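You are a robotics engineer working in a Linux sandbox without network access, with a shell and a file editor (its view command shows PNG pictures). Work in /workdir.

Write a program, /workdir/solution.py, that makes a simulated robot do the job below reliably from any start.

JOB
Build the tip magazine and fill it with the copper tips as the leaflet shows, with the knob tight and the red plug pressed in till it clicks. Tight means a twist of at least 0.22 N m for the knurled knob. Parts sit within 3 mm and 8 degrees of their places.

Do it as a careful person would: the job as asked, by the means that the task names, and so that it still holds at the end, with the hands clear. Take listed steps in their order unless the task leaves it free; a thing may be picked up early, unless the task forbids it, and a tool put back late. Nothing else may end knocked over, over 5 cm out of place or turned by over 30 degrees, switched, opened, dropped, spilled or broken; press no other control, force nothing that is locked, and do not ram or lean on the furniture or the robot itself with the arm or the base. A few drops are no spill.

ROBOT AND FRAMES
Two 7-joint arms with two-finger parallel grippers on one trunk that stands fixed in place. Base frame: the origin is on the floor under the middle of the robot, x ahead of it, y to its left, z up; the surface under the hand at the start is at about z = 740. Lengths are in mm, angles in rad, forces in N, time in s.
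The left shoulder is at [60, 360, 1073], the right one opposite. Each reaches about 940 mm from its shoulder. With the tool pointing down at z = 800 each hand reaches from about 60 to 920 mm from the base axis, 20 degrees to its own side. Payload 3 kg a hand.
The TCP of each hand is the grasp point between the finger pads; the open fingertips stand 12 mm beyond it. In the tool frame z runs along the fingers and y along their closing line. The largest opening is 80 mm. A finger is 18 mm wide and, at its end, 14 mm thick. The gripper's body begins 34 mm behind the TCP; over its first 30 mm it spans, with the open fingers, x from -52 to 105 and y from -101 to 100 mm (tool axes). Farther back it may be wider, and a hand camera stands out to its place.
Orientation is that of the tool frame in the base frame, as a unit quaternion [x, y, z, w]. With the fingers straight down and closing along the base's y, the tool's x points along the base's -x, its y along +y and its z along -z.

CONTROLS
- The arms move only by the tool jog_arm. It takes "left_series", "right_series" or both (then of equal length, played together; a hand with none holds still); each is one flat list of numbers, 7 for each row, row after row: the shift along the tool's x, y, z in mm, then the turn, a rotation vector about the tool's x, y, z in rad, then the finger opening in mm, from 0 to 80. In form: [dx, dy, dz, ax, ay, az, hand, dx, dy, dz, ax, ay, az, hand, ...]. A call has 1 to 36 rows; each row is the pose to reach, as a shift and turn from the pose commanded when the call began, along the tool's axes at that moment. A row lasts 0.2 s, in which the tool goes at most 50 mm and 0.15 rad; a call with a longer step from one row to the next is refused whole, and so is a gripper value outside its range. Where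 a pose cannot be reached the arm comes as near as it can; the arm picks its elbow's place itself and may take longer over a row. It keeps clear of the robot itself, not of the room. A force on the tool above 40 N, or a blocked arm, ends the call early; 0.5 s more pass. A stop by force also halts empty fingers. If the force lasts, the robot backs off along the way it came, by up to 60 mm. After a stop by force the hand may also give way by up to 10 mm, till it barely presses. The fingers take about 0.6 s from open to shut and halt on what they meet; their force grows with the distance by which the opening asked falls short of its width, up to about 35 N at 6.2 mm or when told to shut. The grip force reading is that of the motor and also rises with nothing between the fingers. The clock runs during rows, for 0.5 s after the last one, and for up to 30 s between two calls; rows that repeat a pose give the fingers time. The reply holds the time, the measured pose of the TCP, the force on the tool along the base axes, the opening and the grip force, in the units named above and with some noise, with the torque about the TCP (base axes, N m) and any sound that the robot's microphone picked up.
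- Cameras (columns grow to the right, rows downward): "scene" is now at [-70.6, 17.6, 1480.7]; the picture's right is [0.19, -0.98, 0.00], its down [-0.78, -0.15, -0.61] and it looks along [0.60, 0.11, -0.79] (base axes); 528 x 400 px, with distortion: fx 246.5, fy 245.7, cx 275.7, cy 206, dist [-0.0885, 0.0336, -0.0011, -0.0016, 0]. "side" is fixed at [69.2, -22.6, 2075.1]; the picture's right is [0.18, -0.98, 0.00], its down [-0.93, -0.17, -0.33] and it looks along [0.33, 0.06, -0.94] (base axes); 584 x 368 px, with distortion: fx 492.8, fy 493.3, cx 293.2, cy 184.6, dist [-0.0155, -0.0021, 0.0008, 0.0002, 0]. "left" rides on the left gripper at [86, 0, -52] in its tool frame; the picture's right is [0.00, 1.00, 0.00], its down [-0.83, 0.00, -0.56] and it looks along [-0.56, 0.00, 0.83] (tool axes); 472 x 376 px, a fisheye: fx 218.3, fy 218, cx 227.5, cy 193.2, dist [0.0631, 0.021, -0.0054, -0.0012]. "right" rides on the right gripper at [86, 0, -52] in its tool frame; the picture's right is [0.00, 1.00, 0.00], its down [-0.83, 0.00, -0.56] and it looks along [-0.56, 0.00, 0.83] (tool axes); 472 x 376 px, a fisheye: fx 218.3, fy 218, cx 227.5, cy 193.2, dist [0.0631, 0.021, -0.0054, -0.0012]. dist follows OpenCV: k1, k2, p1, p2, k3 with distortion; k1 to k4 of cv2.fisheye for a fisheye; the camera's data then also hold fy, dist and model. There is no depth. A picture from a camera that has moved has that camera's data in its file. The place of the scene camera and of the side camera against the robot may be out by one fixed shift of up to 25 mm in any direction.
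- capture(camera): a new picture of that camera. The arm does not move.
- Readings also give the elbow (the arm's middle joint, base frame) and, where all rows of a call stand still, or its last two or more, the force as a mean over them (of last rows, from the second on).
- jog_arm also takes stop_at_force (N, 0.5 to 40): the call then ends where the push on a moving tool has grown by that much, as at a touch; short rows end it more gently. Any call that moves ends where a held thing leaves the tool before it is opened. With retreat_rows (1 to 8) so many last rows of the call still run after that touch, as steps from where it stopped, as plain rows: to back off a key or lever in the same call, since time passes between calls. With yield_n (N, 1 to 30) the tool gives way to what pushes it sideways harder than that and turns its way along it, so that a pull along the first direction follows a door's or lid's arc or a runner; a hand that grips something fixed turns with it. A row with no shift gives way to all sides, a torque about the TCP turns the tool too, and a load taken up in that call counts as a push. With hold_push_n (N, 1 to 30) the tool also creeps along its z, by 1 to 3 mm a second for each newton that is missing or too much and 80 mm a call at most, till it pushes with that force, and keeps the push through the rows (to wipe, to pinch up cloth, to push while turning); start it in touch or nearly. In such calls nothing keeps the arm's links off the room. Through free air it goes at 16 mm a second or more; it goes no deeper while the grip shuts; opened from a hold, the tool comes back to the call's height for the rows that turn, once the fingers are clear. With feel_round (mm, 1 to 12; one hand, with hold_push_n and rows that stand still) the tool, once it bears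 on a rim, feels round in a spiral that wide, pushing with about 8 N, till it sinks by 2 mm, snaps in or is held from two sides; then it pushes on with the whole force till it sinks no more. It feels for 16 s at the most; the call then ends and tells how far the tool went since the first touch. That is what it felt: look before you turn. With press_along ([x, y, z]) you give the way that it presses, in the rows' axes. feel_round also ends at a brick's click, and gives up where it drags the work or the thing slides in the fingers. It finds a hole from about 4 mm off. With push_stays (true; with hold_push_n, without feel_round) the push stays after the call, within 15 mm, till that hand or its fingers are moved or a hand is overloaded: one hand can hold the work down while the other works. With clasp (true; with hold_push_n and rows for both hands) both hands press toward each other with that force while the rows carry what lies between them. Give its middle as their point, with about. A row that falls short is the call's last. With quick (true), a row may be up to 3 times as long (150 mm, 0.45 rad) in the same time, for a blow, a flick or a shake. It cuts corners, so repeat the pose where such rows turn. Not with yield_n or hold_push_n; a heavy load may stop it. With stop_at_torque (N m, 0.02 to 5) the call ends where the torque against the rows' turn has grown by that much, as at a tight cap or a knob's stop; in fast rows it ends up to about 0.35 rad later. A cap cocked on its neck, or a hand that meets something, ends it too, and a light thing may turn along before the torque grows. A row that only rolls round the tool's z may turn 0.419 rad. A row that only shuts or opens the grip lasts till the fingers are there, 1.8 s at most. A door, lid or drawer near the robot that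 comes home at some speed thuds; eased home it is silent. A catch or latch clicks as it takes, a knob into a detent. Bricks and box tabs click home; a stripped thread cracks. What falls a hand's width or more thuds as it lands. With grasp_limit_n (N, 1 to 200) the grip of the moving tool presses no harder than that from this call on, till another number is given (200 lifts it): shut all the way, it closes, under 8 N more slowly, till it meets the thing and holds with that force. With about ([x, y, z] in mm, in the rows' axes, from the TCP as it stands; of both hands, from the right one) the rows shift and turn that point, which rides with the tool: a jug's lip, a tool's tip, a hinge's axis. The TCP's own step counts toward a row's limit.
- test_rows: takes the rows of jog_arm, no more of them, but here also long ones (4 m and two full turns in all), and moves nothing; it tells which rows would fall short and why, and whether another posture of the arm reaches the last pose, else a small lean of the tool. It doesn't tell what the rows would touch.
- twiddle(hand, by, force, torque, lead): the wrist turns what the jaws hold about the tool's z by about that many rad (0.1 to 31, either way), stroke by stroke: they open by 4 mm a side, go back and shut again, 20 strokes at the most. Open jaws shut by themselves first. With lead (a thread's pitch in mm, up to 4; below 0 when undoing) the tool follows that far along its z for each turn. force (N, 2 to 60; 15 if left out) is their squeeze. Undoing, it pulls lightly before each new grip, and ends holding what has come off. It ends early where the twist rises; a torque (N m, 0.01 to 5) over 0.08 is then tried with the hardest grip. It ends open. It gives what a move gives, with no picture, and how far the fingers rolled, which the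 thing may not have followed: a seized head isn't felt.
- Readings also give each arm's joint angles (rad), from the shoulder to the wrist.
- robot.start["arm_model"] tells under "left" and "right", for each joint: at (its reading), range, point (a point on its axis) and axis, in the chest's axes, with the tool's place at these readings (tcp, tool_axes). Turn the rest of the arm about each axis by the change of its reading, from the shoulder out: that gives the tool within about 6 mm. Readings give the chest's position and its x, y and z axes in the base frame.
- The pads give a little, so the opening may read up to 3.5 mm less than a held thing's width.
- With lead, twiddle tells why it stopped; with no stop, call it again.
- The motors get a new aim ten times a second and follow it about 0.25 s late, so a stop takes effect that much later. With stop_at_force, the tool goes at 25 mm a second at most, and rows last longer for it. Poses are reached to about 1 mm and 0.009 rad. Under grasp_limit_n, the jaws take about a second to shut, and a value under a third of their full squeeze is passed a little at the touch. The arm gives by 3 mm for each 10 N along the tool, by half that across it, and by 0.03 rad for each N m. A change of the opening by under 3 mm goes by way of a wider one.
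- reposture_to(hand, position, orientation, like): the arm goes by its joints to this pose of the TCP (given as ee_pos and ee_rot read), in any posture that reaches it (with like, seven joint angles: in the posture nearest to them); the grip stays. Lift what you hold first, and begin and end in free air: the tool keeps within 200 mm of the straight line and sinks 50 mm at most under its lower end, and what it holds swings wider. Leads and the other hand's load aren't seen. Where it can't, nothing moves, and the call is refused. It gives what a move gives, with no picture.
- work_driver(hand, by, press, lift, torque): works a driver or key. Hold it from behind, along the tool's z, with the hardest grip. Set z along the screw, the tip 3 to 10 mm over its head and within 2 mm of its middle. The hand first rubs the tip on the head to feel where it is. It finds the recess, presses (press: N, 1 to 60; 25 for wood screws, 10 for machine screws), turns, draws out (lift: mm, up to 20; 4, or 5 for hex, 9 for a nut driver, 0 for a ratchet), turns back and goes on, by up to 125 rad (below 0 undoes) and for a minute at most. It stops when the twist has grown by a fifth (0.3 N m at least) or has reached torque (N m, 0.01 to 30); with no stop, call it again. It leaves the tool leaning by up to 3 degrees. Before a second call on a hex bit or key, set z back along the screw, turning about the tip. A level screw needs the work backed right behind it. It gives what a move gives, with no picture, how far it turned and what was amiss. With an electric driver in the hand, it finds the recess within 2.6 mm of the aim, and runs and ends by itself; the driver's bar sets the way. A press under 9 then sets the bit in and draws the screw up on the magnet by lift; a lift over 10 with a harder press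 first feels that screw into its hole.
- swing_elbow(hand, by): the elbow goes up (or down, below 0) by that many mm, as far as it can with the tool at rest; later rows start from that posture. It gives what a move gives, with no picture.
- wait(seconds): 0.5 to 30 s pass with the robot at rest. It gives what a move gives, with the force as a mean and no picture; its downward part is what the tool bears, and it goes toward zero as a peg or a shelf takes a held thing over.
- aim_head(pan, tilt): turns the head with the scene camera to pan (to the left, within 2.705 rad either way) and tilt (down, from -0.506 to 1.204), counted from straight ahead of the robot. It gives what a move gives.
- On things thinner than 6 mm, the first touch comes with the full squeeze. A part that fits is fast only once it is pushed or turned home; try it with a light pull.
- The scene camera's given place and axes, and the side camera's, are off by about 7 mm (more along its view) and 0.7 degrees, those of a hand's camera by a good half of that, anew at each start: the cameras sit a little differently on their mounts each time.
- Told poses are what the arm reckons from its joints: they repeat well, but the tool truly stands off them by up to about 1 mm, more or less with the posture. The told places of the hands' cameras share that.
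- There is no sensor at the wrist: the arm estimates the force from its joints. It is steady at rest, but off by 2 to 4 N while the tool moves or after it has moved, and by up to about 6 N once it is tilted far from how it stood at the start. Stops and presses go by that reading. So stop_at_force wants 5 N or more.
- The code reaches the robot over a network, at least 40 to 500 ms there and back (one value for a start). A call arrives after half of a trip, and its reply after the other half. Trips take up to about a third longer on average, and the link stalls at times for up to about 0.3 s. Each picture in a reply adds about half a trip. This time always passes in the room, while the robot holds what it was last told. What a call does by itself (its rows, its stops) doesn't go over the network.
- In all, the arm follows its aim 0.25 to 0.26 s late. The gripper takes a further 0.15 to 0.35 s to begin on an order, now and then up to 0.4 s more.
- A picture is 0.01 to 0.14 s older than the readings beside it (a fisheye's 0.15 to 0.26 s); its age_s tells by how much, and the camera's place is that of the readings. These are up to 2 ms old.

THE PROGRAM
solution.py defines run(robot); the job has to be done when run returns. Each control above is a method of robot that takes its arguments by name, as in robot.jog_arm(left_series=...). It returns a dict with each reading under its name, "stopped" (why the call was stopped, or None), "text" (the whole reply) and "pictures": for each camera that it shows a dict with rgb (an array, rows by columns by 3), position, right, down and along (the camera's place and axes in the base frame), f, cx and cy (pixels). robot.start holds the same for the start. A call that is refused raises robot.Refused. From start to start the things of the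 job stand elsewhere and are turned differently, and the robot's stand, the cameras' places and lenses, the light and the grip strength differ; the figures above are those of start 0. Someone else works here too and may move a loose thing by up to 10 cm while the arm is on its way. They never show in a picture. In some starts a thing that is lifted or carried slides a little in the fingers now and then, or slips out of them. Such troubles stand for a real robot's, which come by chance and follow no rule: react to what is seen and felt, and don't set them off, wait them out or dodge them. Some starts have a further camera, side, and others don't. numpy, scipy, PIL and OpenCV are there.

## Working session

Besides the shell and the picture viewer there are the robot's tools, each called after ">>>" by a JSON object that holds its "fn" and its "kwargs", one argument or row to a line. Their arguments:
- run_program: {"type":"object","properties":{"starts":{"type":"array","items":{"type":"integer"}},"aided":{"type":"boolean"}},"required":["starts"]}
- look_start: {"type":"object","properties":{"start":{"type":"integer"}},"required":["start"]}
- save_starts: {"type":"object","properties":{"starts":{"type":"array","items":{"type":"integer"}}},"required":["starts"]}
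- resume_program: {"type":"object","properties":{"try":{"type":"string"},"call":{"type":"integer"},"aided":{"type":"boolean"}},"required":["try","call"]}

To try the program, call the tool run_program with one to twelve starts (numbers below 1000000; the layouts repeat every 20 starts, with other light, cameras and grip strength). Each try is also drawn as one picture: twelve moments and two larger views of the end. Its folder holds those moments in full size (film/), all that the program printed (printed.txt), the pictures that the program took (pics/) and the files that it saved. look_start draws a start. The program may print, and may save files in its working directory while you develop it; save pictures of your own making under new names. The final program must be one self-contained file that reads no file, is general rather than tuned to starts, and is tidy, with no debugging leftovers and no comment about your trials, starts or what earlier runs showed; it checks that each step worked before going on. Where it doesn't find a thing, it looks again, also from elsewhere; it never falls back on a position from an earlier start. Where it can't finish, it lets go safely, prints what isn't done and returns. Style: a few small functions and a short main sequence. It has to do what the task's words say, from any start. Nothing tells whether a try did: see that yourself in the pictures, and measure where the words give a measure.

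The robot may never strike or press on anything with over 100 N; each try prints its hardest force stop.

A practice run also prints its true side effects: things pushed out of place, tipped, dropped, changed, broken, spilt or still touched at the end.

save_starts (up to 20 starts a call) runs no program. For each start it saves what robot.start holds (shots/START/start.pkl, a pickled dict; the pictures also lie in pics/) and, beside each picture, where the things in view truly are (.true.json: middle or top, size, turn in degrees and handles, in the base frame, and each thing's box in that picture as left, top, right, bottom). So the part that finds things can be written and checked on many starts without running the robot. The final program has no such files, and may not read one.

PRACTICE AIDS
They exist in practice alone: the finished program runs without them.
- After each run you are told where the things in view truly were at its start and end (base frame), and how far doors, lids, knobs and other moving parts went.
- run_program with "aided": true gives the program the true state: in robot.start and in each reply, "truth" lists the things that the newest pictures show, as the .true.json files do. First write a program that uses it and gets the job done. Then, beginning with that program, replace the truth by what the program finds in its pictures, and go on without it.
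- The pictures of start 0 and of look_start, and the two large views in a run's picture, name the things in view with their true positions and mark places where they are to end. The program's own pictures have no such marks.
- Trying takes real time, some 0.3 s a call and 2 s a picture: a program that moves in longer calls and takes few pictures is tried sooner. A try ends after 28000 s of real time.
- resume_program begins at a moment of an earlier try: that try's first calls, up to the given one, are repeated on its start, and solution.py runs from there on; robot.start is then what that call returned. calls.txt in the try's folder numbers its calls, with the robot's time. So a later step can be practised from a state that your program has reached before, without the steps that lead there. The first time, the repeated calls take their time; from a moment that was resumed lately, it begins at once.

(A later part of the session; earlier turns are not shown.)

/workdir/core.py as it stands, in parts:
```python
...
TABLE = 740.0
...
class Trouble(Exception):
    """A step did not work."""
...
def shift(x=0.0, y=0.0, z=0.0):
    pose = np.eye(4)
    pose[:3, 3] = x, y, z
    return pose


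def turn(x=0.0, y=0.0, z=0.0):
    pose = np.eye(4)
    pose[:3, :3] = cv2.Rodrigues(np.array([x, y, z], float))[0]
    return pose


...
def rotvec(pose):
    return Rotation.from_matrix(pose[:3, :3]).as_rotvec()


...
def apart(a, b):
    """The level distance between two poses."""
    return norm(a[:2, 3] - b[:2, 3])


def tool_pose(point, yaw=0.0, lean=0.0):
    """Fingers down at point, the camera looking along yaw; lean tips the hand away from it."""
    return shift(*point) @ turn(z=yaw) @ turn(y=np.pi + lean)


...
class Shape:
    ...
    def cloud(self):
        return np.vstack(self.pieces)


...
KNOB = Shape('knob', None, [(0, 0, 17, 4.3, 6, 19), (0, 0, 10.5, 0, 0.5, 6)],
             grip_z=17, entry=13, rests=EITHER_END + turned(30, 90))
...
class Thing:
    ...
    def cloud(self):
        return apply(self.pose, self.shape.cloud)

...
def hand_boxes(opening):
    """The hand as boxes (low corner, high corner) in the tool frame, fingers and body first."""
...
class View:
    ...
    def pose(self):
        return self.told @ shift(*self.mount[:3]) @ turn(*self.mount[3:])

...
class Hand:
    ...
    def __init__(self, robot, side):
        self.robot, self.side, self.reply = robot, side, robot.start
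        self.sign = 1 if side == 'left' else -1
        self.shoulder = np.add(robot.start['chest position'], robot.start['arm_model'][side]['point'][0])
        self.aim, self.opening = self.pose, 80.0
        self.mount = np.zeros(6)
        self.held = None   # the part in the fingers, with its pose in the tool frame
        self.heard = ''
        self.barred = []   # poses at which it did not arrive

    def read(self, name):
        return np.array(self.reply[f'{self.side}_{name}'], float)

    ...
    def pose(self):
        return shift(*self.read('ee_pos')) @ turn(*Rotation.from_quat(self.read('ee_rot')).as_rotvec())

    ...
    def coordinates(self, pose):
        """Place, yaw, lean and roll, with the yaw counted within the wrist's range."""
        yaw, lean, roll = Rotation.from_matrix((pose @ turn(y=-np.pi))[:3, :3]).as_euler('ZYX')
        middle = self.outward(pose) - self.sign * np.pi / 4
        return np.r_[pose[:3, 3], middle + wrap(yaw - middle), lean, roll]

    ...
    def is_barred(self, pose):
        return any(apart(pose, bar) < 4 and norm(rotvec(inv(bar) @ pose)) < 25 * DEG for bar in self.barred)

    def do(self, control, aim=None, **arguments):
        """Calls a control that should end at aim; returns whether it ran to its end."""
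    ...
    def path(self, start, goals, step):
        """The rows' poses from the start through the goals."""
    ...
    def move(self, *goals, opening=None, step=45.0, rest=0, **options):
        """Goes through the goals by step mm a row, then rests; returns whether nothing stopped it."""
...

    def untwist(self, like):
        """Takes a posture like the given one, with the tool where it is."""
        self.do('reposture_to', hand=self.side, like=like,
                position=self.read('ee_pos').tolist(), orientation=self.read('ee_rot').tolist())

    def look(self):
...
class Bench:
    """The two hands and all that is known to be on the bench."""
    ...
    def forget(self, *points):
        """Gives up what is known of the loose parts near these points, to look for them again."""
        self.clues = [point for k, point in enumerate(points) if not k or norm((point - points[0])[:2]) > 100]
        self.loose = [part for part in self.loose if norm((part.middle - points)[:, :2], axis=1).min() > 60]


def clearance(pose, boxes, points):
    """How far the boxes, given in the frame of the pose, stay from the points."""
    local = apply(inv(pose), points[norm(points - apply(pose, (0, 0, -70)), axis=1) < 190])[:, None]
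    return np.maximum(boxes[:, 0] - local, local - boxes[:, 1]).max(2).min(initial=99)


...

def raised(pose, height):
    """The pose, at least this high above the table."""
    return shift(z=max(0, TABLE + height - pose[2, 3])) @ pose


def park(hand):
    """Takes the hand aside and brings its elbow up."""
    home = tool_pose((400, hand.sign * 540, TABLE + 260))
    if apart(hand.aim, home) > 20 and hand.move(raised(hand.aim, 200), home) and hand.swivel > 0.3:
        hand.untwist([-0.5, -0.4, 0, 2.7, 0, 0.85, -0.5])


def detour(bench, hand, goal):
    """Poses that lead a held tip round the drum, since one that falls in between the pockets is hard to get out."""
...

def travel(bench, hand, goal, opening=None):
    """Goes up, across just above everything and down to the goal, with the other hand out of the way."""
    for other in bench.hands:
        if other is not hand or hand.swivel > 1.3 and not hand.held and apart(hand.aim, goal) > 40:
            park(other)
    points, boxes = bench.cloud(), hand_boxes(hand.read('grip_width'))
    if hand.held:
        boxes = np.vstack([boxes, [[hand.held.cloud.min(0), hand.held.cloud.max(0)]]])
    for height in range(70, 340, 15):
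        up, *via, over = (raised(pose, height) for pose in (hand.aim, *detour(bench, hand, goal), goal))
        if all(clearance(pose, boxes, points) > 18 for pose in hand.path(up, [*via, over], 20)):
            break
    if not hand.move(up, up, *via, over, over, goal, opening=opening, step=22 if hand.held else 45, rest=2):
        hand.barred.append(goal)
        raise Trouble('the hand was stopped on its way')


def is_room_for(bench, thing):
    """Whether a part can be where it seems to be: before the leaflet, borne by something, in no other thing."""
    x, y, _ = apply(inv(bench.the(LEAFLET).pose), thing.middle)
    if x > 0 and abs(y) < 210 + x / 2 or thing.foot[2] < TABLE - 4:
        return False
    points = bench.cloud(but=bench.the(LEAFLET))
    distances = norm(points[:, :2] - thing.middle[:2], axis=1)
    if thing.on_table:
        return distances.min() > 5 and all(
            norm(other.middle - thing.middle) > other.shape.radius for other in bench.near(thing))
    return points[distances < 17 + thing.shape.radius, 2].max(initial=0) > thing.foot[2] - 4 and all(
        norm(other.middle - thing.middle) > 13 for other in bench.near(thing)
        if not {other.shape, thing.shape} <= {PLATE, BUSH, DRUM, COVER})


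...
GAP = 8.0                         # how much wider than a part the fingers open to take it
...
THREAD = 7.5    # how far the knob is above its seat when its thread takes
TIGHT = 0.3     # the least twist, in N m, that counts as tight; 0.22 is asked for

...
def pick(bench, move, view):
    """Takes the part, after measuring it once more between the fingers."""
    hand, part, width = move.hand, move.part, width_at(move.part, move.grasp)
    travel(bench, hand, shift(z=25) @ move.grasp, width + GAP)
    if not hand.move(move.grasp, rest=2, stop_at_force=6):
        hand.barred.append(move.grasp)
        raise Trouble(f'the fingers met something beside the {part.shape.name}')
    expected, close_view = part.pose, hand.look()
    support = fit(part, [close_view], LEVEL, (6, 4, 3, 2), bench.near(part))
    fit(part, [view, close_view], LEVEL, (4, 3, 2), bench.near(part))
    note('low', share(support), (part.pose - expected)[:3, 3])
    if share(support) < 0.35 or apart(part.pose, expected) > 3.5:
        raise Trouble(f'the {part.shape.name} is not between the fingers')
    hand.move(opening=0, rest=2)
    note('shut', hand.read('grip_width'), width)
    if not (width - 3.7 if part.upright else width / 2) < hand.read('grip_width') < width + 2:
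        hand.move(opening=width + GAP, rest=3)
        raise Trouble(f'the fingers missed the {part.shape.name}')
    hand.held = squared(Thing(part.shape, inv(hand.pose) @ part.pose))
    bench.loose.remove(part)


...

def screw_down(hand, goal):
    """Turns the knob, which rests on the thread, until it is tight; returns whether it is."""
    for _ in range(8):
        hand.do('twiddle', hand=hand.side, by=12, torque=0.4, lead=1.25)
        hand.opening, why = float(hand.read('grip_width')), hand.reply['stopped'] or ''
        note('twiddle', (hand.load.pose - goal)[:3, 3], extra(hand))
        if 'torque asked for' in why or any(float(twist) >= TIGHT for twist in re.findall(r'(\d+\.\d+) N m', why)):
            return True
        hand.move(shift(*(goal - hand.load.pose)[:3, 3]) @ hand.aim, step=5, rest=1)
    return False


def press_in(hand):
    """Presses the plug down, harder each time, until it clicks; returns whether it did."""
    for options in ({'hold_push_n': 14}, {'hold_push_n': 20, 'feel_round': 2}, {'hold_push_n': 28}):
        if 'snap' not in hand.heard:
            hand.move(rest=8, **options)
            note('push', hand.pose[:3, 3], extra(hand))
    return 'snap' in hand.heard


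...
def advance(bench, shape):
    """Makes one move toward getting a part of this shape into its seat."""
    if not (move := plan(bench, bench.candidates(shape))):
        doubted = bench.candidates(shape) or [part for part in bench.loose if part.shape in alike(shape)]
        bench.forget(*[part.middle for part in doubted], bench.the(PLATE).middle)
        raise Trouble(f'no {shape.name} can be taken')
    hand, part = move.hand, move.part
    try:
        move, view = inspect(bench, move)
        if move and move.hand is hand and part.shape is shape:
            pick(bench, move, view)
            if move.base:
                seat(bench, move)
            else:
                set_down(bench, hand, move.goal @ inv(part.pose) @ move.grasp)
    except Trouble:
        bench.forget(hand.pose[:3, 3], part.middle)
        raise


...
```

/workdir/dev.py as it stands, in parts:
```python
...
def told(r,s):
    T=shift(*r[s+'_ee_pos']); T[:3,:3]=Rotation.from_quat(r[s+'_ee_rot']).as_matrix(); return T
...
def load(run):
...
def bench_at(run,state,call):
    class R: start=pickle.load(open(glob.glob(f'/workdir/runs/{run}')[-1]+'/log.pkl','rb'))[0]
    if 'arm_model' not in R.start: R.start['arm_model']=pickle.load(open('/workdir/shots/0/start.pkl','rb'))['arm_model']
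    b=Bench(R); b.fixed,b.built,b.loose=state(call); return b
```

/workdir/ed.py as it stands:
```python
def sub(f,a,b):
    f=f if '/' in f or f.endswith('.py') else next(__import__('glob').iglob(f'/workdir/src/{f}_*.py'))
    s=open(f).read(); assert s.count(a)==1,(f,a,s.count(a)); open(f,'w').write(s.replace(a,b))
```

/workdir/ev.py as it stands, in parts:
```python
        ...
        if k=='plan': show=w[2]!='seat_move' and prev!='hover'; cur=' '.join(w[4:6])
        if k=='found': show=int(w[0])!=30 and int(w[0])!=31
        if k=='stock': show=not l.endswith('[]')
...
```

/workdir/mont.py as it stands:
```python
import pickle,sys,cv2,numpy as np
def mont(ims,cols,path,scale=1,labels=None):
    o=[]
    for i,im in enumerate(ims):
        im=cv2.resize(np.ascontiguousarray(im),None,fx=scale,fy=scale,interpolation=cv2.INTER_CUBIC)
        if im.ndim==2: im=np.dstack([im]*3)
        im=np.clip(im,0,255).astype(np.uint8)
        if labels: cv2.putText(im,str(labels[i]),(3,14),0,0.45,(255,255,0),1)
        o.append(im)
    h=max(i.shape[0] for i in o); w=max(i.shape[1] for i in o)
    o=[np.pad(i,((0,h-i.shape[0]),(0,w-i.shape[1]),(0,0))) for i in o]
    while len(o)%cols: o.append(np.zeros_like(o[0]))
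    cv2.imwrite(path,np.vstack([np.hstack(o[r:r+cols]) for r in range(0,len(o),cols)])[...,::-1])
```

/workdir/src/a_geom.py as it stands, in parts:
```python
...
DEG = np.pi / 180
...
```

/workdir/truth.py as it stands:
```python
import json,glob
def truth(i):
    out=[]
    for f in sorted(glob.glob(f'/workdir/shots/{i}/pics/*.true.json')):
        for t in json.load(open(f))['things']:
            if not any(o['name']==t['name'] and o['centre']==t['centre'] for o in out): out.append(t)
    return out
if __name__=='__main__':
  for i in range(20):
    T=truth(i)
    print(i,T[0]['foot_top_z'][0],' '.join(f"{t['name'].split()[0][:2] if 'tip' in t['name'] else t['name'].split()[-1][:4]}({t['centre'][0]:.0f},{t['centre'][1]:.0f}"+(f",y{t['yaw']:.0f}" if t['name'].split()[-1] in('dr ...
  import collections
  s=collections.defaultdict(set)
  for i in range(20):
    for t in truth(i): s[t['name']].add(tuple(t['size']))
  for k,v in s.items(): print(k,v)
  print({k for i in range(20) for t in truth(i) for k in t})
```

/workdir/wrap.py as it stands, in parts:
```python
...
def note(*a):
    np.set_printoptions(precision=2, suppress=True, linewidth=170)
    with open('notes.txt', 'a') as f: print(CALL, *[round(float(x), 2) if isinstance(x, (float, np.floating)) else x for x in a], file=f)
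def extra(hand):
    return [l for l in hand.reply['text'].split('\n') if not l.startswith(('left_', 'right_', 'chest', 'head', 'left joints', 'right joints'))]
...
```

```bash
cd /workdir && sed -i "s/show=int(w\[0\])!=30 and int(w\[0\])!=31/show=int(w[0])>33/" ev.py && python3 ev.py 016 | cut -c1-150 | head -60; grep -h -E "TIGHT|twiddle" runs/016_*/notes.txt | cut -c1-330; python3 - <<'E'
from dev import *
start,log=pickle.load(open('runs/016_start118/log.pkl','rb'))
n=0
for i,(name,kw,r) in enumerate(log):
    if 'out of reach' in r['text'] or (r.get('stopped') and 'as much' not in r['stopped']):
        n+=1
        if n<5: print(i+1,name,[k for k in kw],[l for l in r['text'].split('\n') if not l.startswith(('left_','right_','chest','head'))],{k:r[k] for k in r if k.endswith(('ee_pos','joint angles','elbow'))})
print(n)
E
```

```text
== 016_start101
90 plan shift left large tip q0.57 [537.2  58.1 749.7] t90 b86 
102 plan flip left large tip q0.00 [318.8  19.1 749.7] t90 b65 
285 TIGHT [-29.0] [(0.29, -50.2, -29.0), (0.12, -50.8, -30.0), (0.27, -51.4, -30.0), (0.18, -52.2, -30.0), (0.22, -52.9, -31.0), (0.26, -53.7, -31.0),
288 real 809 cpu 35
min {'hover': (0.43, 'large'), 'low': (0.52, 'large'), 'held': (0.6, 'knob'), 'base': (0.67, 'cover'), 'set': (0.7, 'red')}
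== 016_start104
244 TIGHT [152.0] [(0.42, -49.9, 151.0), (0.41, -50.6, 151.0), (0.29, -51.3, 150.0), (0.5, -51.8, 150.0), (0.07, -52.7, 149.0), (0.21, -53.2, 149.0), 
247 real 712 cpu 34
min {'hover': (0.49, 'small'), 'low': (0.65, 'red'), 'held': (0.58, 'small'), 'base': (0.7, 'small'), 'set': (0.64, 'knob')}
== 016_start118
89 plan shift right large tip q0.57 [523.8 -88.4 749.7] t90 b100 
100 plan flip left large tip q0.00 [347.7 -96.3 749.7] t90 b61 
109 held 0.96 [-0.52  0.62  1.73] [-0.31 10.32  0.48]
121 STOP row 9 (right hand): the held thing left the tool
127 found large tip q0.82 [322.1 -76.6 749. ] t88 b144
127 plan flip left large tip q0.82 [322.1 -76.6 749. ] t88 b144 
131 TROUBLE the large tip is not where it was
139 found large tip q0.74 [ 354.5 -121.   749.7] t90 b129
139 plan flip left large tip q0.74 [ 354.5 -121.   749.7] t90 b129 
147 TROUBLE the hand was stopped on its way
152 plan flip left large tip q0.00 [ 322.2 -137.3  749.7] t90 b117 
159 TROUBLE the hand was stopped on its way
164 plan flip left large tip q0.00 [ 322.1 -137.2  749.7] t90 b117 
171 TROUBLE the hand was stopped on its way
176 plan flip left large tip q0.00 [ 322.3 -137.4  749.7] t90 b116 
183 TROUBLE the hand was stopped on its way
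188 plan flip left large tip q0.00 [ 322.7 -137.3  749.7] t90 b116 
195 TROUBLE the hand was stopped on its way
200 plan flip left large tip q0.00 [ 323.4 -138.2  749.7] t90 b116 
207 TROUBLE the hand was stopped on its way
212 plan flip left large tip q0.00 [ 323.2 -138.6  749.7] t90 b116 
219 TROUBLE the hand was stopped on its way
224 plan flip left large tip q0.00 [ 322.6 -136.8  749.7] t90 b116 
231 TROUBLE the hand was stopped on its way
236 plan flip left large tip q0.00 [ 323.  -138.6  749.7] t90 b115 
243 TROUBLE the hand was stopped on its way
248 plan flip left large tip q0.00 [ 322.9 -137.3  749.7] t90 b117 
255 TROUBLE the hand was stopped on its way
261 real 535 cpu 33
min {'hover': (0.0, 'large'), 'low': (0.67, 'drum'), 'held': (0.61, 'drum'), 'base': (0.67, 'large'), 'set': (0.66, 'drum')}
231 twiddle [-0.53 -1.44  6.52] ['t: 573.1', 'fingers rolled: 12.008', 'strokes: 5']
233 twiddle [ 0.41 -1.55 -2.49] ['t: 626.8', 'fingers rolled: 12.008', 'strokes: 5']
235 twiddle [-0.14 -0.83  1.08] ['t: 680.6', 'fingers rolled: 12.008', 'strokes: 5']
237 twiddle [-0.16 -0.74  0.36] ['t: 710.7', 'fingers rolled: 3.299', 'strokes: 4', 'stopped: the twist at the wrist rose to the torque asked for']
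285 TIGHT [-29.0] [(0.29, -50.2, -29.0), (0.12, -50.8, -30.0), (0.27, -51.4, -30.0), (0.18, -52.2, -30.0), (0.22, -52.9, -31.0), (0.26, -53.7, -31.0), (0.25, -54.4, -31.0), (0.27, -55.1, -31.0), (0.09, -55.7, -31.0), (0.01, -56.5, -32.0), (0.16, -57.2, -32.0), (0.28, -57.9, -32.0), (0.16, -58.6, -32.0), (0.25, -59.3, -32.0)]
199 twiddle [-0.67  1.52  4.4 ] ['t: 458.6', 'fingers rolled: 12.008', 'strokes: 5']
201 twiddle [-1.03  2.07 -2.31] ['t: 514.0', 'fingers rolled: 12.008', 'strokes: 5']
203 twiddle [-1.3   1.34 -3.52] ['t: 568.8', 'fingers rolled: 12.008', 'strokes: 5']
205 twiddle [-0.87  1.09 -0.54] ['t: 598.6', 'fingers rolled: 2.845', 'strokes: 3', 'stopped: the twist at the wrist rose to the torque asked for']
244 TIGHT [152.0] [(0.42, -49.9, 151.0), (0.41, -50.6, 151.0), (0.29, -51.3, 150.0), (0.5, -51.8, 150.0), (0.07, -52.7, 149.0), (0.21, -53.2, 149.0), (0.39, -54.0, 148.0), (0.16, -54.7, 147.0), (0.57, -55.3, 147.0)]
45 jog_arm ['left_series', 'hold_push_n', 'feel_round'] ['t: 108.5', "left joints allow a turn about the tool's z of: [3.491, -3.491]", 'the left tool went since the first touch: [0.0, -1.6, -52.1]', 'stopped in row 3 (left hand): it sank and bears again, or is held from two sides; the commanded pose is now the measured one'] {'left_ee_pos': [578.0, 20.4, 789.3], 'left_joint angles': [0.229, 0.686, 0.354, 1.92, -0.41, 0.602, -0.552], 'left_elbow': [307.2, 273.1, 1269.0], 'right_ee_pos': [400.0, -539.7, 999.2], 'right_joint angles': [-0.517, -0.403, 0.031, 2.69, 0.019, 0.852, -0.506], 'right_elbow': [19.9, -334.1, 1395.9]}
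59 jog_arm ['left_series', 'hold_push_n', 'feel_round'] ['t: 140.8', "left joints allow a turn about the tool's z of: [3.84, -3.142]", 'the left tool went since the first touch: [-1.0, 0.9, -0.3]', 'stopped in row 3 (left hand): it sank and bears again, or is held from two sides; the commanded pose is now the measured one'] {'left_ee_pos': [576.5, 21.6, 787.0], 'left_joint angles': [0.216, 0.688, 0.363, 1.929, -0.419, 0.59, -0.222], 'left_elbow': [308.0, 276.0, 1268.0], 'right_ee_pos': [399.9, -539.7, 999.2], 'right_joint angles': [-0.517, -0.403, 0.03, 2.69, 0.017, 0.852, -0.506], 'right_elbow': [19.9, -334.1, 1395.9]}
121 jog_arm ['right_series'] ['t: 263.6', "right joints allow a turn about the tool's z of: [2.793, -3.665]", 'stopped in row 9 (right hand): the held thing left the tool; the commanded pose is now the measured one'] {'left_ee_pos': [401.9, 539.5, 1001.5], 'left_joint angles': [-0.489, -0.405, 0.003, 2.683, 0.01, 0.862, -0.499], 'left_elbow': [17.0, 337.0, 1396.1], 'right_ee_pos': [372.4, -68.3, 839.2], 'right_joint angles': [0.117, 0.164, 0.59, 2.632, -0.25, 0.387, -0.588], 'right_elbow': [172.8, -299.9, 1373.0]}
147 jog_arm ['left_series'] ['t: 339.4', 'left hand out of reach, approached as far as the arm can: row 6 (row 6: joint 3 at its end (1 is at the shoulder); short by 1.0 mm and 0.14 rad)', "left joints allow a turn about the tool's z of: [4.887, -1.396]"] {'left_ee_pos': [347.6, -111.2, 810.0], 'left_joint angles': [-1.944, -0.49, 2.847, 2.365, -0.775, -0.161, 0.853], 'left_elbow': [161.9, 165.1, 1314.9], 'right_ee_pos': [398.8, -540.2, 998.8], 'right_joint angles': [-0.759, -0.419, 0.278, 2.69, 0.147, 0.86, -0.599], 'right_elbow': [35.0, -305.0, 1394.0]}
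14
```

```bash
cd /workdir && python3 - <<'E'
from dev import *
start,log=pickle.load(open('runs/016_start118/log.pkl','rb'))
print(start['arm_model']['left']['range'])
b=bench_at('016_start118',lambda c:([],[],[]),0); h=b.hands[0]
for i,(name,kw,r) in enumerate(log):
    if 100<i+1<160 and ('left_series' in kw or kw.get('hand')=='left'):
        c=h.coordinates(told(r,'left')); print(i+1,name[:3],c[:3].round(),(c[3:5]/DEG).round(),np.round(r['left_joint angles'],1),round(r['left_elbow'][2]))
for d in sorted(glob.glob('runs/01[3-6]*')):
    start,log=pickle.load(open(d+'/log.pkl','rb'))
    print(d[5:],[round(max(abs(r[s+'_joint angles'][2]) for n,k,r in log if s+'_joint angles' in r),1) for s in('left','right')],sum('out of reach' in r['text'] for n,k,r in log),end=' | ')
E
```

```text
[[-2.86234, 2.86234], [-1.72788, 1.72788], [-2.86234, 2.86234], [0.10472, 3.03687], [-2.86234, 2.86234], [-0.57596, 3.12414], [-3.64774, 2.07694]]
102 jog [353. -86. 822.] [-119.  -30.] [ 0.9  0.4  0.   2.3  1.2  0.5 -2.2] 1333
104 jog [353. -89. 782.] [-121.  -30.] [ 0.9  0.5  0.1  2.2  1.2  0.5 -2.3] 1310
105 jog [353. -88. 757.] [-121.  -30.] [ 0.9  0.6  0.1  2.2  1.3  0.5 -2.3] 1294
107 jog [353. -89. 757.] [-121.  -30.] [ 0.9  0.6  0.1  2.2  1.2  0.5 -2.3] 1294
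108 jog [346. -98. 785.] [-63.  56.] [ 1.3  1.1 -0.5  1.2  0.4  1.9 -0.3] 1143
110 jog [346. -97. 767.] [-62.  50.] [ 1.4  1.1 -0.5  1.4  0.3  1.7 -0.3] 1161
111 jog [346. -97. 767.] [-62.  50.] [ 1.4  1.1 -0.5  1.4  0.3  1.7 -0.3] 1161
112 jog [346. -97. 827.] [-62.  50.] [ 1.4  1.  -0.5  1.4  0.3  1.8 -0.3] 1197
113 jog [ 401.  539. 1002.] [-0. -0.] [ 0.6 -0.8 -1.1  2.6 -0.8  1.2  0.1] 1312
114 rep [ 401.  539. 1002.] [-0. -0.] [-0.5 -0.4  0.   2.7  0.   0.9 -0.5] 1396
130 jog [312. -71. 826.] [-36. -30.] [-0.7 -0.9  2.1  2.4  1.9  0.3 -0.8] 1239
132 jog [400. 540. 996.] [-0.  0.] [-1.1 -0.5  0.6  2.7  0.3  0.9 -0.8] 1386
133 rep [400. 540. 996.] [0. 0.] [-0.5 -0.4  0.   2.7  0.   0.8 -0.5] 1397
141 jog [ 345. -112.  823.] [-51. -30.] [-1.7 -0.5  2.7  2.5 -0.3 -0.3  0.5] 1314
143 jog [ 347. -113.  783.] [-51. -30.] [-1.7 -0.6  2.7  2.4 -0.4 -0.4  0.6] 1282
144 jog [ 347. -112.  758.] [-51. -30.] [-1.7 -0.7  2.7  2.4 -0.4 -0.5  0.6] 1260
146 jog [ 347. -112.  758.] [-51. -30.] [-1.7 -0.7  2.7  2.4 -0.4 -0.5  0.6] 1261
147 jog [ 348. -111.  810.] [-52. -24.] [-1.9 -0.5  2.8  2.4 -0.8 -0.2  0.9] 1315
148 jog [ 316. -127.  778.] [-62. -30.] [-1.7 -0.7  2.6  2.4 -0.7 -0.5  0.8] 1273
150 jog [ 316. -127.  758.] [-62. -29.] [-1.7 -0.7  2.6  2.3 -0.7 -0.5  0.8] 1258
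151 jog [ 316. -127.  757.] [-62. -29.] [-1.7 -0.7  2.6  2.3 -0.7 -0.5  0.8] 1258
152 jog [ 317. -127.  817.] [-62. -29.] [-1.7 -0.5  2.7  2.4 -0.8 -0.3  0.8] 1309
153 jog [ 316. -127.  823.] [-63. -30.] [-1.7 -0.5  2.6  2.4 -0.8 -0.4  0.8] 1309
155 jog [ 317. -127.  783.] [-63. -30.] [-1.7 -0.7  2.6  2.4 -0.7 -0.5  0.8] 1276
156 jog [ 316. -128.  758.] [-63. -30.] [-1.7 -0.8  2.6  2.3 -0.7 -0.5  0.8] 1253
158 jog [ 316. -127.  758.] [-63. -30.] [-1.7 -0.8  2.6  2.3 -0.7 -0.5  0.8] 1253
159 jog [ 316. -126.  809.] [-63. -18.] [-1.5 -0.8  2.4  1.9 -1.9 -0.6  2.1] 1255
013_start12 [2.3, 2.1] 0 | 013_start2 [1.0, 1.1] 0 | 013_start3 [2.2, 0.8] 0 | 013_start5 [2.1, 1.2] 0 | 013_start6 [1.1, 0.8] 0 | 014_start12 [1.1, 2.1] 0 | 014_start13 [1.3, 2.1] 0 | 014_start14 [2.4, 1.2] 0 | 014_start15 [1.1, 2.5] 0 | 014_start3 [2.1, 0.8] 0 | 015_start101 [1.1, 1.0] 0 | 015_start104 [0.6, 0.6] 0 | 015_start108 [0.7, 0.8] 0 | 015_start110 [1.0, 2.1] 0 | 015_start111 [0.6, 1.0] 0 | 015_start116 [0.6, 0.9] 0 | 015_start117 [0.7, 1.0] 0 | 015_start118 [2.3, 2.1] 0 | 015_start119 [1.0, 2.1] 0 | 016_start101 [1.1, 1.0] 0 | 016_start104 [0.7, 0.6] 0 | 016_start118 [2.9, 2.1] 11 | 
```

```bash
cd /workdir && python3 - <<'E'
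from ed import sub
sub('d','''        self.barred = []   # poses at which it did not arrive''','''        self.barred = []   # poses that did not work, each with a radius''')
sub('d','''        return any(apart(pose, bar) < 4 and norm(rotvec(inv(bar) @ pose)) < 25 * DEG for bar in self.barred)
''','''        return any(apart(pose, bar) < radius and norm(rotvec(inv(bar) @ pose)) < 25 * DEG
                   for bar, radius in self.barred)
''')
sub('d','''    def untwist(self, like):
        """Takes a posture like the given one, with the tool where it is."""
        self.do('reposture_to', hand=self.side, like=like,
                position=self.read('ee_pos').tolist(), orientation=self.read('ee_rot').tolist())
''','''    def unwind(self, allowed, height):
        """Brings the elbow back up, with the empty hand at a safe height; returns whether that was needed."""
        if self.held or self.swivel < allowed:
            return False
        self.move(raised(self.aim, height))
        outward, yaw = self.sign * self.outward(self.pose), self.sign * self.coordinates(self.pose)[3]
        if self.pose[2, 3] > TABLE + height - 10:
            self.do('reposture_to', hand=self.side, like=[-outward, 0, 0, 2.5, 0, 0.85, yaw - outward],
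                    position=self.read('ee_pos').tolist(), orientation=self.read('ee_rot').tolist())
        return True
''')
sub('e','''def raised(pose, height):
    """The pose, at least this high above the table."""
    return shift(z=max(0, TABLE + height - pose[2, 3])) @ pose


''','')
sub('a','''def tool_pose(''','''def raised(pose, height):
    """The pose, at least this high above the table."""
    return shift(z=max(0, TABLE + height - pose[2, 3])) @ pose


def tool_pose(''')
sub('e','''home) and hand.swivel > 0.3:
        hand.untwist([-0.5, -0.4, 0, 2.7, 0, 0.85, -0.5])
''','''home):
        hand.unwind(0.3, 260)
''')
s=open('src/e_bench.py').read()
a=s.index('def travel('); b=s.index('def is_room_for')
s=s[:a]+'''def route(bench, hand, goal):
    """The poses that lead up, across just above everything and down to the goal."""
    points, boxes = bench.cloud(), hand_boxes(hand.read('grip_width'))
    if hand.held:
        boxes = np.vstack([boxes, [[hand.held.cloud.min(0), hand.held.cloud.max(0)]]])
    for height in range(70, 340, 15):
        up, *via, over = (raised(pose, height) for pose in (hand.aim, *detour(bench, hand, goal), goal))
        if all(clearance(pose, boxes, points) > 18 for pose in hand.path(up, [*via, over], 20)):
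            break
    return up, up, *via, over, over, goal


def travel(bench, hand, goal, opening=None):
    """Takes the hand to the goal, with the other hand out of the way."""
    def go():
        return hand.move(*route(bench, hand, goal), opening=opening, step=22 if hand.held else 45, rest=2)

    park(next(other for other in bench.hands if other is not hand))
    hand.unwind(1.4, 330)
    arrived = go()
    if not (go() if hand.unwind(1.4, 330) else arrived):
        hand.barred.append((goal, 20))
        raise Trouble('the hand was stopped on its way')


'''+s[b:]
open('src/e_bench.py','w').write(s)
sub('g','''        hand.barred.append(move.grasp)
''','')
sub('g','''    except Trouble:
        bench.forget(hand.pose[:3, 3], part.middle)
''','''    except Trouble:
        hand.barred.append((move.grasp, 4))
        bench.forget(hand.pose[:3, 3], part.middle)
''')
E
cat > extra_t2.py <<'E'
def _run(robot):
    hand = min(Bench(robot).hands, key=lambda h: h.pose[2, 3]); hand.opening = float(hand.read('grip_width'))
    def yaw(): return [t['yaw'] for t in robot.capture(camera=hand.side)['truth'] if 'knob' in t['name']][0]
    def tq(n=6):
        v = []
        for _ in range(n):
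            hand.reply = robot.wait(seconds=1); v.append(hand.read('ft_torque')[2])
        return round(float(np.mean(v)), 2), round(float(np.std(v)), 2)
    def row(tag): print(tag, tq(), round(float(hand.coordinates(hand.pose)[3] / DEG), 1), yaw(), float(hand.read('grasp_force')), hand.heard)
    row('open'); hand.move(opening=0, rest=4); row('shut')
    for k in range(10):
        hand.move(hand.pose @ turn(z=0.02), rest=1); row('tighten')
    hand.move(opening=42, rest=3); row('open'); hand.move(opening=0, rest=4); row('shut')
    for k in range(16):
        hand.move(hand.pose @ turn(z=-0.02 if k < 8 else -0.1), rest=1); row('undo')
    hand.move(opening=42, rest=3); row('open')
    for t in (0.15, 0.22, 0.3, 0.4, 0.5, 0.6, 0.8, 1.2):
        r = robot.twiddle(hand=hand.side, by=3, torque=t, lead=1.25); print(t, r['stopped'], r['fingers rolled'], r.get('heard'), yaw())
E
python3 -c "import dev" && python3 -c "
open('solution.py','w').write(open('core.py').read()+open('wrap.py').read().replace('#EXTRA',open('extra_t2.py').read()))"; python3 -m py_compile solution.py && grep -n twiddle runs/016_start101/calls.txt | cut -c1-100
```

```text
231:231 573.1 s twiddle
233:233 626.8 s twiddle
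235:235 680.6 s twiddle
237:237 710.7 s twiddle
```

>>> {"fn": "resume_program", "kwargs": {
  "try": "016_start101",
  "call": 237,
  "aided": true
}}

```text
start 101: the program ran to its end; ended at 1273 s after 263 calls; force stops 0; side effects: none; picture: runs/017_start101/film.png
truly, at the start (base frame, mm): bronze bush middle [648.0, 39.0, 758.0], turned 125.0 degrees; magazine drum middle [339.0, 289.0, 756.0], turned 150.0 degrees; large copper tip middle [395.0, 70.0, 753.0], turned -40.0 degrees; small copper tip middle [432.0, -169.0, 752.0], turned -104.0 degrees; large copper tip middle [537.0, 58.0, 750.0], turned 176.0 degrees; small copper tip middle [406.0, 122.0, 752.0], turned -118.0 degrees; large copper tip middle [688.0, -59.0, 753.0], turned -1.0 degrees; small copper tip middle [457.0, 183.0, 752.0], turned -141.0 degrees; large copper tip middle [627.0, -26.0, 753.0], turned -93.0 degrees; small copper tip middle [636.0, -175.0, 752.0], turned 17.0 degrees; amber magazine cover middle [592.0, 423.0, 748.0], turned 37.0 degrees; knurled knob middle [454.0, 30.0, 749.0], turned -14.0 degrees; dust plug middle [708.0, 76.0, 750.0], turned -20.0 degrees; leaflet middle [878.0, 212.0, 873.0], turned -80.0 degrees
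truly, at the end (base frame, mm): bronze bush middle [578.0, 170.0, 772.0], turned 124.0 degrees; magazine drum middle [579.0, 170.0, 770.0], turned 89.0 degrees; large copper tip middle [536.0, 171.0, 772.0], turned -5.0 degrees; small copper tip middle [547.0, 141.0, 771.0], turned -52.0 degrees; large copper tip middle [580.0, 212.0, 772.0], turned -28.0 degrees; small copper tip middle [610.0, 200.0, 771.0], turned -88.0 degrees; large copper tip middle [622.0, 169.0, 772.0], turned -23.0 degrees; small copper tip middle [549.0, 201.0, 771.0], turned -57.0 degrees; large copper tip middle [578.0, 127.0, 772.0], turned -76.0 degrees; small copper tip middle [608.0, 139.0, 771.0], turned 7.0 degrees; amber magazine cover middle [590.0, 170.0, 798.0], turned -90.0 degrees; knurled knob middle [578.0, 170.0, 815.0], turned -34.0 degrees; dust plug middle [708.0, 76.0, 750.0], turned -20.0 degrees; leaflet middle [878.0, 212.0, 873.0], turned -80.0 degrees
open (-0.03, 0.01) -163.4 -29.0 0.1 
shut (0.03, 0.13) -163.6 -29.0 24.1 
tighten (0.1, 0.1) -164.7 -29.0 24.5 
tighten (0.14, 0.08) -166.1 -30.0 24.3 
tighten (0.16, 0.07) -167.4 -31.0 24.3 
tighten (0.22, 0.1) -168.6 -32.0 23.6 
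tighten (0.21, 0.13) -169.9 -33.0 24.1 
tighten (0.33, 0.05) -171.2 -34.0 23.4 
tighten (0.27, 0.13) -172.8 -35.0 24.5 
tighten (0.12, 0.06) -174.5 -36.0 24.0 
tighten (0.29, 0.05) -176.3 -36.0 23.9 
tighten (0.19, 0.11) -178.2 -36.0 24.0 
open (0.01, 0.04) -178.2 -36.0 0.1 
shut (0.02, 0.14) -178.1 -36.0 24.3 
undo (0.09, 0.09) -177.1 -36.0 23.5 
undo (0.2, 0.05) -175.7 -36.0 23.0 
undo (0.11, 0.1) -174.2 -36.0 23.0 
undo (0.05, 0.18) -172.8 -36.0 22.2 
undo (0.07, 0.13) -171.3 -36.0 22.6 
undo (-0.04, 0.14) -169.9 -35.0 22.4 
undo (-0.05, 0.13) -168.5 -34.0 23.0 
undo (-0.09, 0.08) -167.1 -33.0 22.3 
undo (-0.02, 0.1) -161.0 -27.0 22.9 
undo (-0.01, 0.08) -155.0 -21.0 21.9 
undo (-0.01, 0.08) -149.1 -15.0 22.6 
undo (0.04, 0.03) -143.3 -9.0 22.7 
undo (0.02, 0.03) -137.2 -3.0 22.5 
undo (-0.06, 0.02) -131.1 3.0 22.5 
undo (0.0, 0.02) -125.5 9.0 22.6 
undo (0.01, 0.04) -119.5 15.0 22.4 
open (-0.03, 0.01) -119.5 15.0 0.0 
0.15 the twist at the wrist rose to the torque asked for 0.209 None -12.0
0.22 the twist at the wrist rose to the torque asked for 0.035 None -19.0
0.3 the twist at the wrist rose to the torque asked for 2.286 None -20.0
0.4 the twist at the wrist rose to the torque asked for 1.047 None -26.0
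0.5 None 3.002 None -31.0
0.6 None 3.002 None -33.0
0.8 None 3.002 None -33.0
1.2 None 3.002 None -34.0
```

```bash
cd /workdir && python3 - <<'E'
from dev import *
for d in sorted(glob.glob('runs/01[2-6]*')):
    start,log=pickle.load(open(d+'/log.pkl','rb'))
    g=[r[s+'_grasp_force'] for n,k,r in log for s in('left','right') if r.get(s+'_grasp_force',0)>12]
    tw=[i+1 for i,(n,k,r) in enumerate(log) if n=='twiddle']
    print(d[5:],round(np.median(g)),tw[-1:],{str(r.get('heard')) for n,k,r in log if n=='twiddle'}-{'None'} or '',end=' | ')
E
cat > extra_t2.py <<'E'
def _run(robot):
    hand = min(Bench(robot).hands, key=lambda h: h.pose[2, 3]); hand.opening = float(hand.read('grip_width')); at = hand.pose
    def yaw(): return [(t['yaw'], t['centre'][2]) for t in robot.capture(camera=hand.side)['truth'] if 'knob' in t['name']][0]
    print('as left', yaw())
    hand.do('twiddle', hand=hand.side, by=-1, torque=1, force=60); print('undone', hand.reply['stopped'], yaw())
    for t in (0.1, 0.15, 0.22, 0.3, 0.4, 0.5, 0.6, 0.7, 0.8, 1.2, 3, 3):
        hand.move(shift(*(at - hand.pose)[:3, 3]) @ hand.aim, opening=42, rest=1)
        hand.do('twiddle', hand=hand.side, by=2, torque=t, lead=1.25); r = hand.reply; print(t, r['stopped'], r['fingers rolled'], r['strokes'], r.get('heard'), yaw())
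E
python3 -c "
open('solution.py','w').write(open('core.py').read()+open('wrap.py').read().replace('#EXTRA',open('extra_t2.py').read()))"
```

```text
012_start12 36 [209]  | 012_start2 40 [196]  | 012_start5 26 [199]  | 012_start6 36 [198]  | 012_start7 40 [236]  | 012_start9 25 [222]  | 013_start12 36 []  | 013_start2 39 []  | 013_start3 28 []  | 013_start5 21 []  | 013_start6 36 [215]  | 014_start12 36 [242]  | 014_start13 28 []  | 014_start14 40 []  | 014_start15 39 [447]  | 014_start3 28 [274]  | 015_start101 24 [226]  | 015_start104 39 [194]  | 015_start108 38 [196]  | 015_start110 31 [223]  | 015_start111 36 [242]  | 015_start116 40 [209]  | 015_start117 21 [208]  | 015_start118 36 []  | 015_start119 33 [223]  | 016_start101 24 [237]  | 016_start104 39 [205]  | 016_start118 36 []  | 
```

>>> {"fn": "resume_program", "kwargs": {
  "try": "016_start104",
  "call": 205,
  "aided": true
}}

```text
start 104: the program ran to its end; ended at 846 s after 39 calls; force stops 0; side effects: none; picture: runs/018_start104/film.png
truly, at the start (base frame, mm): bronze bush middle [540.0, -18.0, 758.0], turned 160.0 degrees; magazine drum middle [547.0, 201.0, 756.0], turned -38.0 degrees; large copper tip middle [734.0, -148.0, 753.0], turned 41.0 degrees; small copper tip middle [804.0, -97.0, 752.0], turned 95.0 degrees; large copper tip middle [667.0, -359.0, 753.0], turned 29.0 degrees; small copper tip middle [697.0, -207.0, 752.0], turned 136.0 degrees; large copper tip middle [682.0, -91.0, 753.0], turned 47.0 degrees; small copper tip middle [425.0, -190.0, 752.0], turned 33.0 degrees; large copper tip middle [734.0, -266.0, 753.0], turned -106.0 degrees; small copper tip middle [740.0, -311.0, 752.0], turned -100.0 degrees; amber magazine cover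 middle [732.0, 246.0, 748.0], turned 33.0 degrees; knurled knob middle [475.0, -180.0, 749.0], turned 169.0 degrees; dust plug middle [522.0, -89.0, 750.0], turned -153.0 degrees; leaflet middle [956.0, -17.0, 873.0], turned -93.0 degrees
truly, at the end (base frame, mm): bronze bush middle [678.0, 20.0, 772.0], turned 153.0 degrees; magazine drum middle [677.0, 20.0, 770.0], turned 1.0 degrees; large copper tip middle [677.0, 64.0, 772.0], turned 62.0 degrees; small copper tip middle [708.0, -10.0, 771.0], turned 71.0 degrees; large copper tip middle [635.0, 20.0, 772.0], turned 38.0 degrees; small copper tip middle [647.0, -10.0, 771.0], turned -98.0 degrees; large copper tip middle [720.0, 21.0, 772.0], turned 18.0 degrees; small copper tip middle [647.0, 50.0, 771.0], turned 28.0 degrees; large copper tip middle [678.0, -22.0, 772.0], turned -87.0 degrees; small copper tip middle [707.0, 50.0, 771.0], turned -45.0 degrees; amber magazine cover middle [690.0, 20.0, 798.0], turned -90.0 degrees; knurled knob middle [678.0, 20.0, 815.0], turned 146.0 degrees; dust plug middle [522.0, -89.0, 750.0], turned -153.0 degrees; leaflet middle [956.0, -17.0, 873.0], turned -93.0 degrees
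as left (152.0, 815.0)
undone None (-151.0, 815.0)
0.1 the twist at the wrist rose to the torque asked for 0.367 2 None (171.0, 815.0)
0.15 the twist at the wrist rose to the torque asked for 0.035 2 None (166.0, 815.0)
0.22 the twist at the wrist rose to the torque asked for 0.017 2 None (163.0, 815.0)
0.3 the twist at the wrist rose to the torque asked for 0.017 2 None (154.0, 815.0)
0.4 the twist at the wrist rose to the torque asked for 0.017 2 None (152.0, 815.0)
0.5 None 2.007 3 None (151.0, 815.0)
0.6 None 2.007 3 None (150.0, 815.0)
0.7 None 2.007 3 None (149.0, 815.0)
0.8 None 2.007 2 None (148.0, 815.0)
1.2 None 2.007 2 None (147.0, 815.0)
3 None 2.007 2 None (147.0, 815.0)
3 None 2.007 2 None (146.0, 815.0)
```

>>> {"fn": "resume_program", "kwargs": {
  "try": "015_start117",
  "call": 208,
  "aided": true
}}

```text
start 117: the program ran to its end; ended at 851 s after 39 calls; force stops 0; side effects: none; picture: runs/019_start117/film.png
truly, at the start (base frame, mm): bronze bush middle [512.0, -38.0, 758.0], turned -121.0 degrees; magazine drum middle [549.0, 416.0, 756.0], turned 114.0 degrees; large copper tip middle [429.0, 16.0, 753.0], turned 175.0 degrees; small copper tip middle [688.0, 187.0, 752.0], turned -162.0 degrees; large copper tip middle [458.0, 74.0, 753.0], turned -166.0 degrees; small copper tip middle [538.0, 106.0, 752.0], turned -123.0 degrees; large copper tip middle [686.0, -142.0, 753.0], turned -137.0 degrees; small copper tip middle [693.0, -104.0, 752.0], turned -104.0 degrees; large copper tip middle [766.0, 70.0, 753.0], turned 139.0 degrees; small copper tip middle [717.0, -322.0, 752.0], turned 154.0 degrees; amber magazine cover middle [729.0, 361.0, 748.0], turned -85.0 degrees; knurled knob middle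 [756.0, -198.0, 749.0], turned 131.0 degrees; dust plug middle [526.0, -121.0, 750.0], turned 45.0 degrees
truly, at the end (base frame, mm): bronze bush middle [628.0, 70.0, 772.0], turned -122.0 degrees; magazine drum middle [628.0, 69.0, 770.0], turned 90.0 degrees; large copper tip middle [629.0, 112.0, 772.0], turned -165.0 degrees; small copper tip middle [598.0, 100.0, 771.0], turned 134.0 degrees; large copper tip middle [586.0, 69.0, 772.0], turned -134.0 degrees; small copper tip middle [598.0, 39.0, 771.0], turned 179.0 degrees; large copper tip middle [628.0, 27.0, 772.0], turned -120.0 degrees; small copper tip middle [658.0, 99.0, 771.0], turned -11.0 degrees; large copper tip middle [671.0, 69.0, 772.0], turned 148.0 degrees; small copper tip middle [658.0, 39.0, 771.0], turned 180.0 degrees; amber magazine cover middle [641.0, 69.0, 798.0], turned -90.0 degrees; knurled knob middle [628.0, 70.0, 815.0], turned 101.0 degrees; dust plug middle [526.0, -121.0, 750.0], turned 45.0 degrees; leaflet middle [947.0, 28.0, 873.0], turned -104.0 degrees
as left (109.0, 815.0)
undone None (166.0, 815.0)
0.1 the twist at the wrist rose to the torque asked for 0.489 2 None (130.0, 815.0)
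0.15 the twist at the wrist rose to the torque asked for 0.035 2 None (120.0, 815.0)
0.22 the twist at the wrist rose to the torque asked for 0.017 2 None (114.0, 815.0)
0.3 the twist at the wrist rose to the torque asked for 0.035 2 None (110.0, 815.0)
0.4 None 2.007 2 None (109.0, 815.0)
0.5 None 2.007 2 None (107.0, 815.0)
0.6 None 2.007 2 None (106.0, 815.0)
0.7 None 2.007 2 None (106.0, 815.0)
0.8 None 2.007 2 None (105.0, 815.0)
1.2 None 2.007 3 None (103.0, 815.0)
3 None 2.007 3 None (102.0, 815.0)
3 None 2.007 3 None (101.0, 815.0)
```

```bash
cd /workdir && python3 - <<'E'
s=open('src/g_work.py').read()
a=s.index('def screw_down('); b=s.index('def press_in')
s=s[:a]+'''def screw_down(hand, goal):
    """Turns the knob down its thread until it is tight and snugs it up slowly; returns whether it got tight."""
    home = shift(*(goal - hand.load.pose)[:3, 3]) @ hand.aim
    for torque in np.linspace(0.4, TIGHT, 8):
        hand.do('twiddle', hand=hand.side, by=12, torque=float(torque), lead=1.25)
        why = hand.reply['stopped'] or ''
        note('twiddle', (hand.load.pose - goal)[:3, 3], extra(hand))
        hand.move(shift(*(home - hand.aim)[:3, 3]) @ hand.aim, home, opening=KNOB.width + GAP, rest=1)
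        if 'torque asked for' in why or any(float(twist) >= TIGHT for twist in re.findall(r'(\\d+\\.\\d+) N m', why)):
            hand.move(opening=0, rest=3)
            hand.move(*[hand.aim @ turn(z=half * DEG / 2) for half in range(1, 33)], stop_at_torque=0.7)
            return True
    return False


'''+s[b:]
s=s.replace("TIGHT = 0.3     #","TIGHT = 0.26    #")
open('src/g_work.py','w').write(s)
E
cat > extra_t2.py <<'E'
def _run(robot):
    hand = min(Bench(robot).hands, key=lambda h: h.pose[2, 3]); hand.opening = float(hand.read('grip_width')); at = hand.pose
    def knob(): return [t for t in robot.capture(camera=hand.side)['truth'] if 'knob' in t['name']][0]
    def tq(n=6): return np.round([robot.wait(seconds=0.5)[hand.side + '_ft_torque'][2] for _ in range(n)], 2)
    k = knob(); print('as left', k['yaw']); goal = shift(*k['centre'][:2], 806)
    hand.do('twiddle', hand=hand.side, by=-1, torque=1, force=60)
    hand.move(tool_pose((*k['centre'][:2], 823), hand.outward(goal) - hand.sign * 0.7), opening=42, rest=2); print('undone', knob()['yaw'], tq())
    hand.held = Thing(KNOB, inv(hand.pose) @ goal)
    print(screw_down(hand, goal), hand.reply['stopped'], knob()['yaw'], tq(), hand.heard)
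    for _ in range(4):
        hand.move(*[hand.aim @ turn(z=half * DEG / 2) for half in range(1, 33)]); print('more', knob()['yaw'], tq(), hand.heard)
    hand.move(opening=42, rest=3); print('open', knob()['yaw'], tq())
E
python3 -c "import dev" && python3 -c "
open('solution.py','w').write(open('core.py').read()+open('wrap.py').read().replace('#EXTRA',open('extra_t2.py').read()))"
```

```text
(no output)
```

>>> {"fn": "resume_program", "kwargs": {
  "try": "016_start104",
  "call": 205,
  "aided": true
}}

```text
start 104: the program ran to its end; ended at 714 s after 61 calls; force stops 0; side effects: none; picture: runs/020_start104/film.png
truly, at the start (base frame, mm): bronze bush middle [540.0, -18.0, 758.0], turned 160.0 degrees; magazine drum middle [547.0, 201.0, 756.0], turned -38.0 degrees; large copper tip middle [734.0, -148.0, 753.0], turned 41.0 degrees; small copper tip middle [804.0, -97.0, 752.0], turned 95.0 degrees; large copper tip middle [667.0, -359.0, 753.0], turned 29.0 degrees; small copper tip middle [697.0, -207.0, 752.0], turned 136.0 degrees; large copper tip middle [682.0, -91.0, 753.0], turned 47.0 degrees; small copper tip middle [425.0, -190.0, 752.0], turned 33.0 degrees; large copper tip middle [734.0, -266.0, 753.0], turned -106.0 degrees; small copper tip middle [740.0, -311.0, 752.0], turned -100.0 degrees; amber magazine cover middle [732.0, 246.0, 748.0], turned 33.0 degrees; knurled knob middle [475.0, -180.0, 749.0], turned 169.0 degrees; dust plug middle [522.0, -89.0, 750.0], turned -153.0 degrees; leaflet middle [956.0, -17.0, 873.0], turned -93.0 degrees
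truly, at the end (base frame, mm): bronze bush middle [678.0, 20.0, 772.0], turned 153.0 degrees; magazine drum middle [677.0, 20.0, 770.0], turned 1.0 degrees; large copper tip middle [677.0, 64.0, 772.0], turned 62.0 degrees; small copper tip middle [708.0, -10.0, 771.0], turned 71.0 degrees; large copper tip middle [635.0, 20.0, 772.0], turned 38.0 degrees; small copper tip middle [647.0, -10.0, 771.0], turned -98.0 degrees; large copper tip middle [720.0, 21.0, 772.0], turned 18.0 degrees; small copper tip middle [647.0, 50.0, 771.0], turned 28.0 degrees; large copper tip middle [678.0, -22.0, 772.0], turned -87.0 degrees; small copper tip middle [707.0, 50.0, 771.0], turned -45.0 degrees; amber magazine cover middle [690.0, 20.0, 798.0], turned -90.0 degrees; knurled knob middle [678.0, 20.0, 815.0], turned 132.0 degrees; dust plug middle [522.0, -89.0, 750.0], turned -153.0 degrees; leaflet middle [956.0, -17.0, 873.0], turned -93.0 degrees
as left 152.0
undone -151.0 [0.06 0.08 0.08 0.05 0.03 0.05]
True None 143.0 [ 0.37 -0.13 -0.08 -0.08 -0.35  0.05] 
more 142.0 [-0.23 -0.58 -0.27 -0.56  0.09 -0.35] 
more 135.0 [ 0.01  0.33 -0.13  0.03  0.28  0.07] 
more 134.0 [-0.06 -0.31 -0.31 -0.42 -0.28 -0.5 ] 
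more 132.0 [0.42 0.11 0.02 0.18 0.36 0.11] 
open 132.0 [-0.04 -0.01 -0.03 -0.04 -0.04 -0.06]
```

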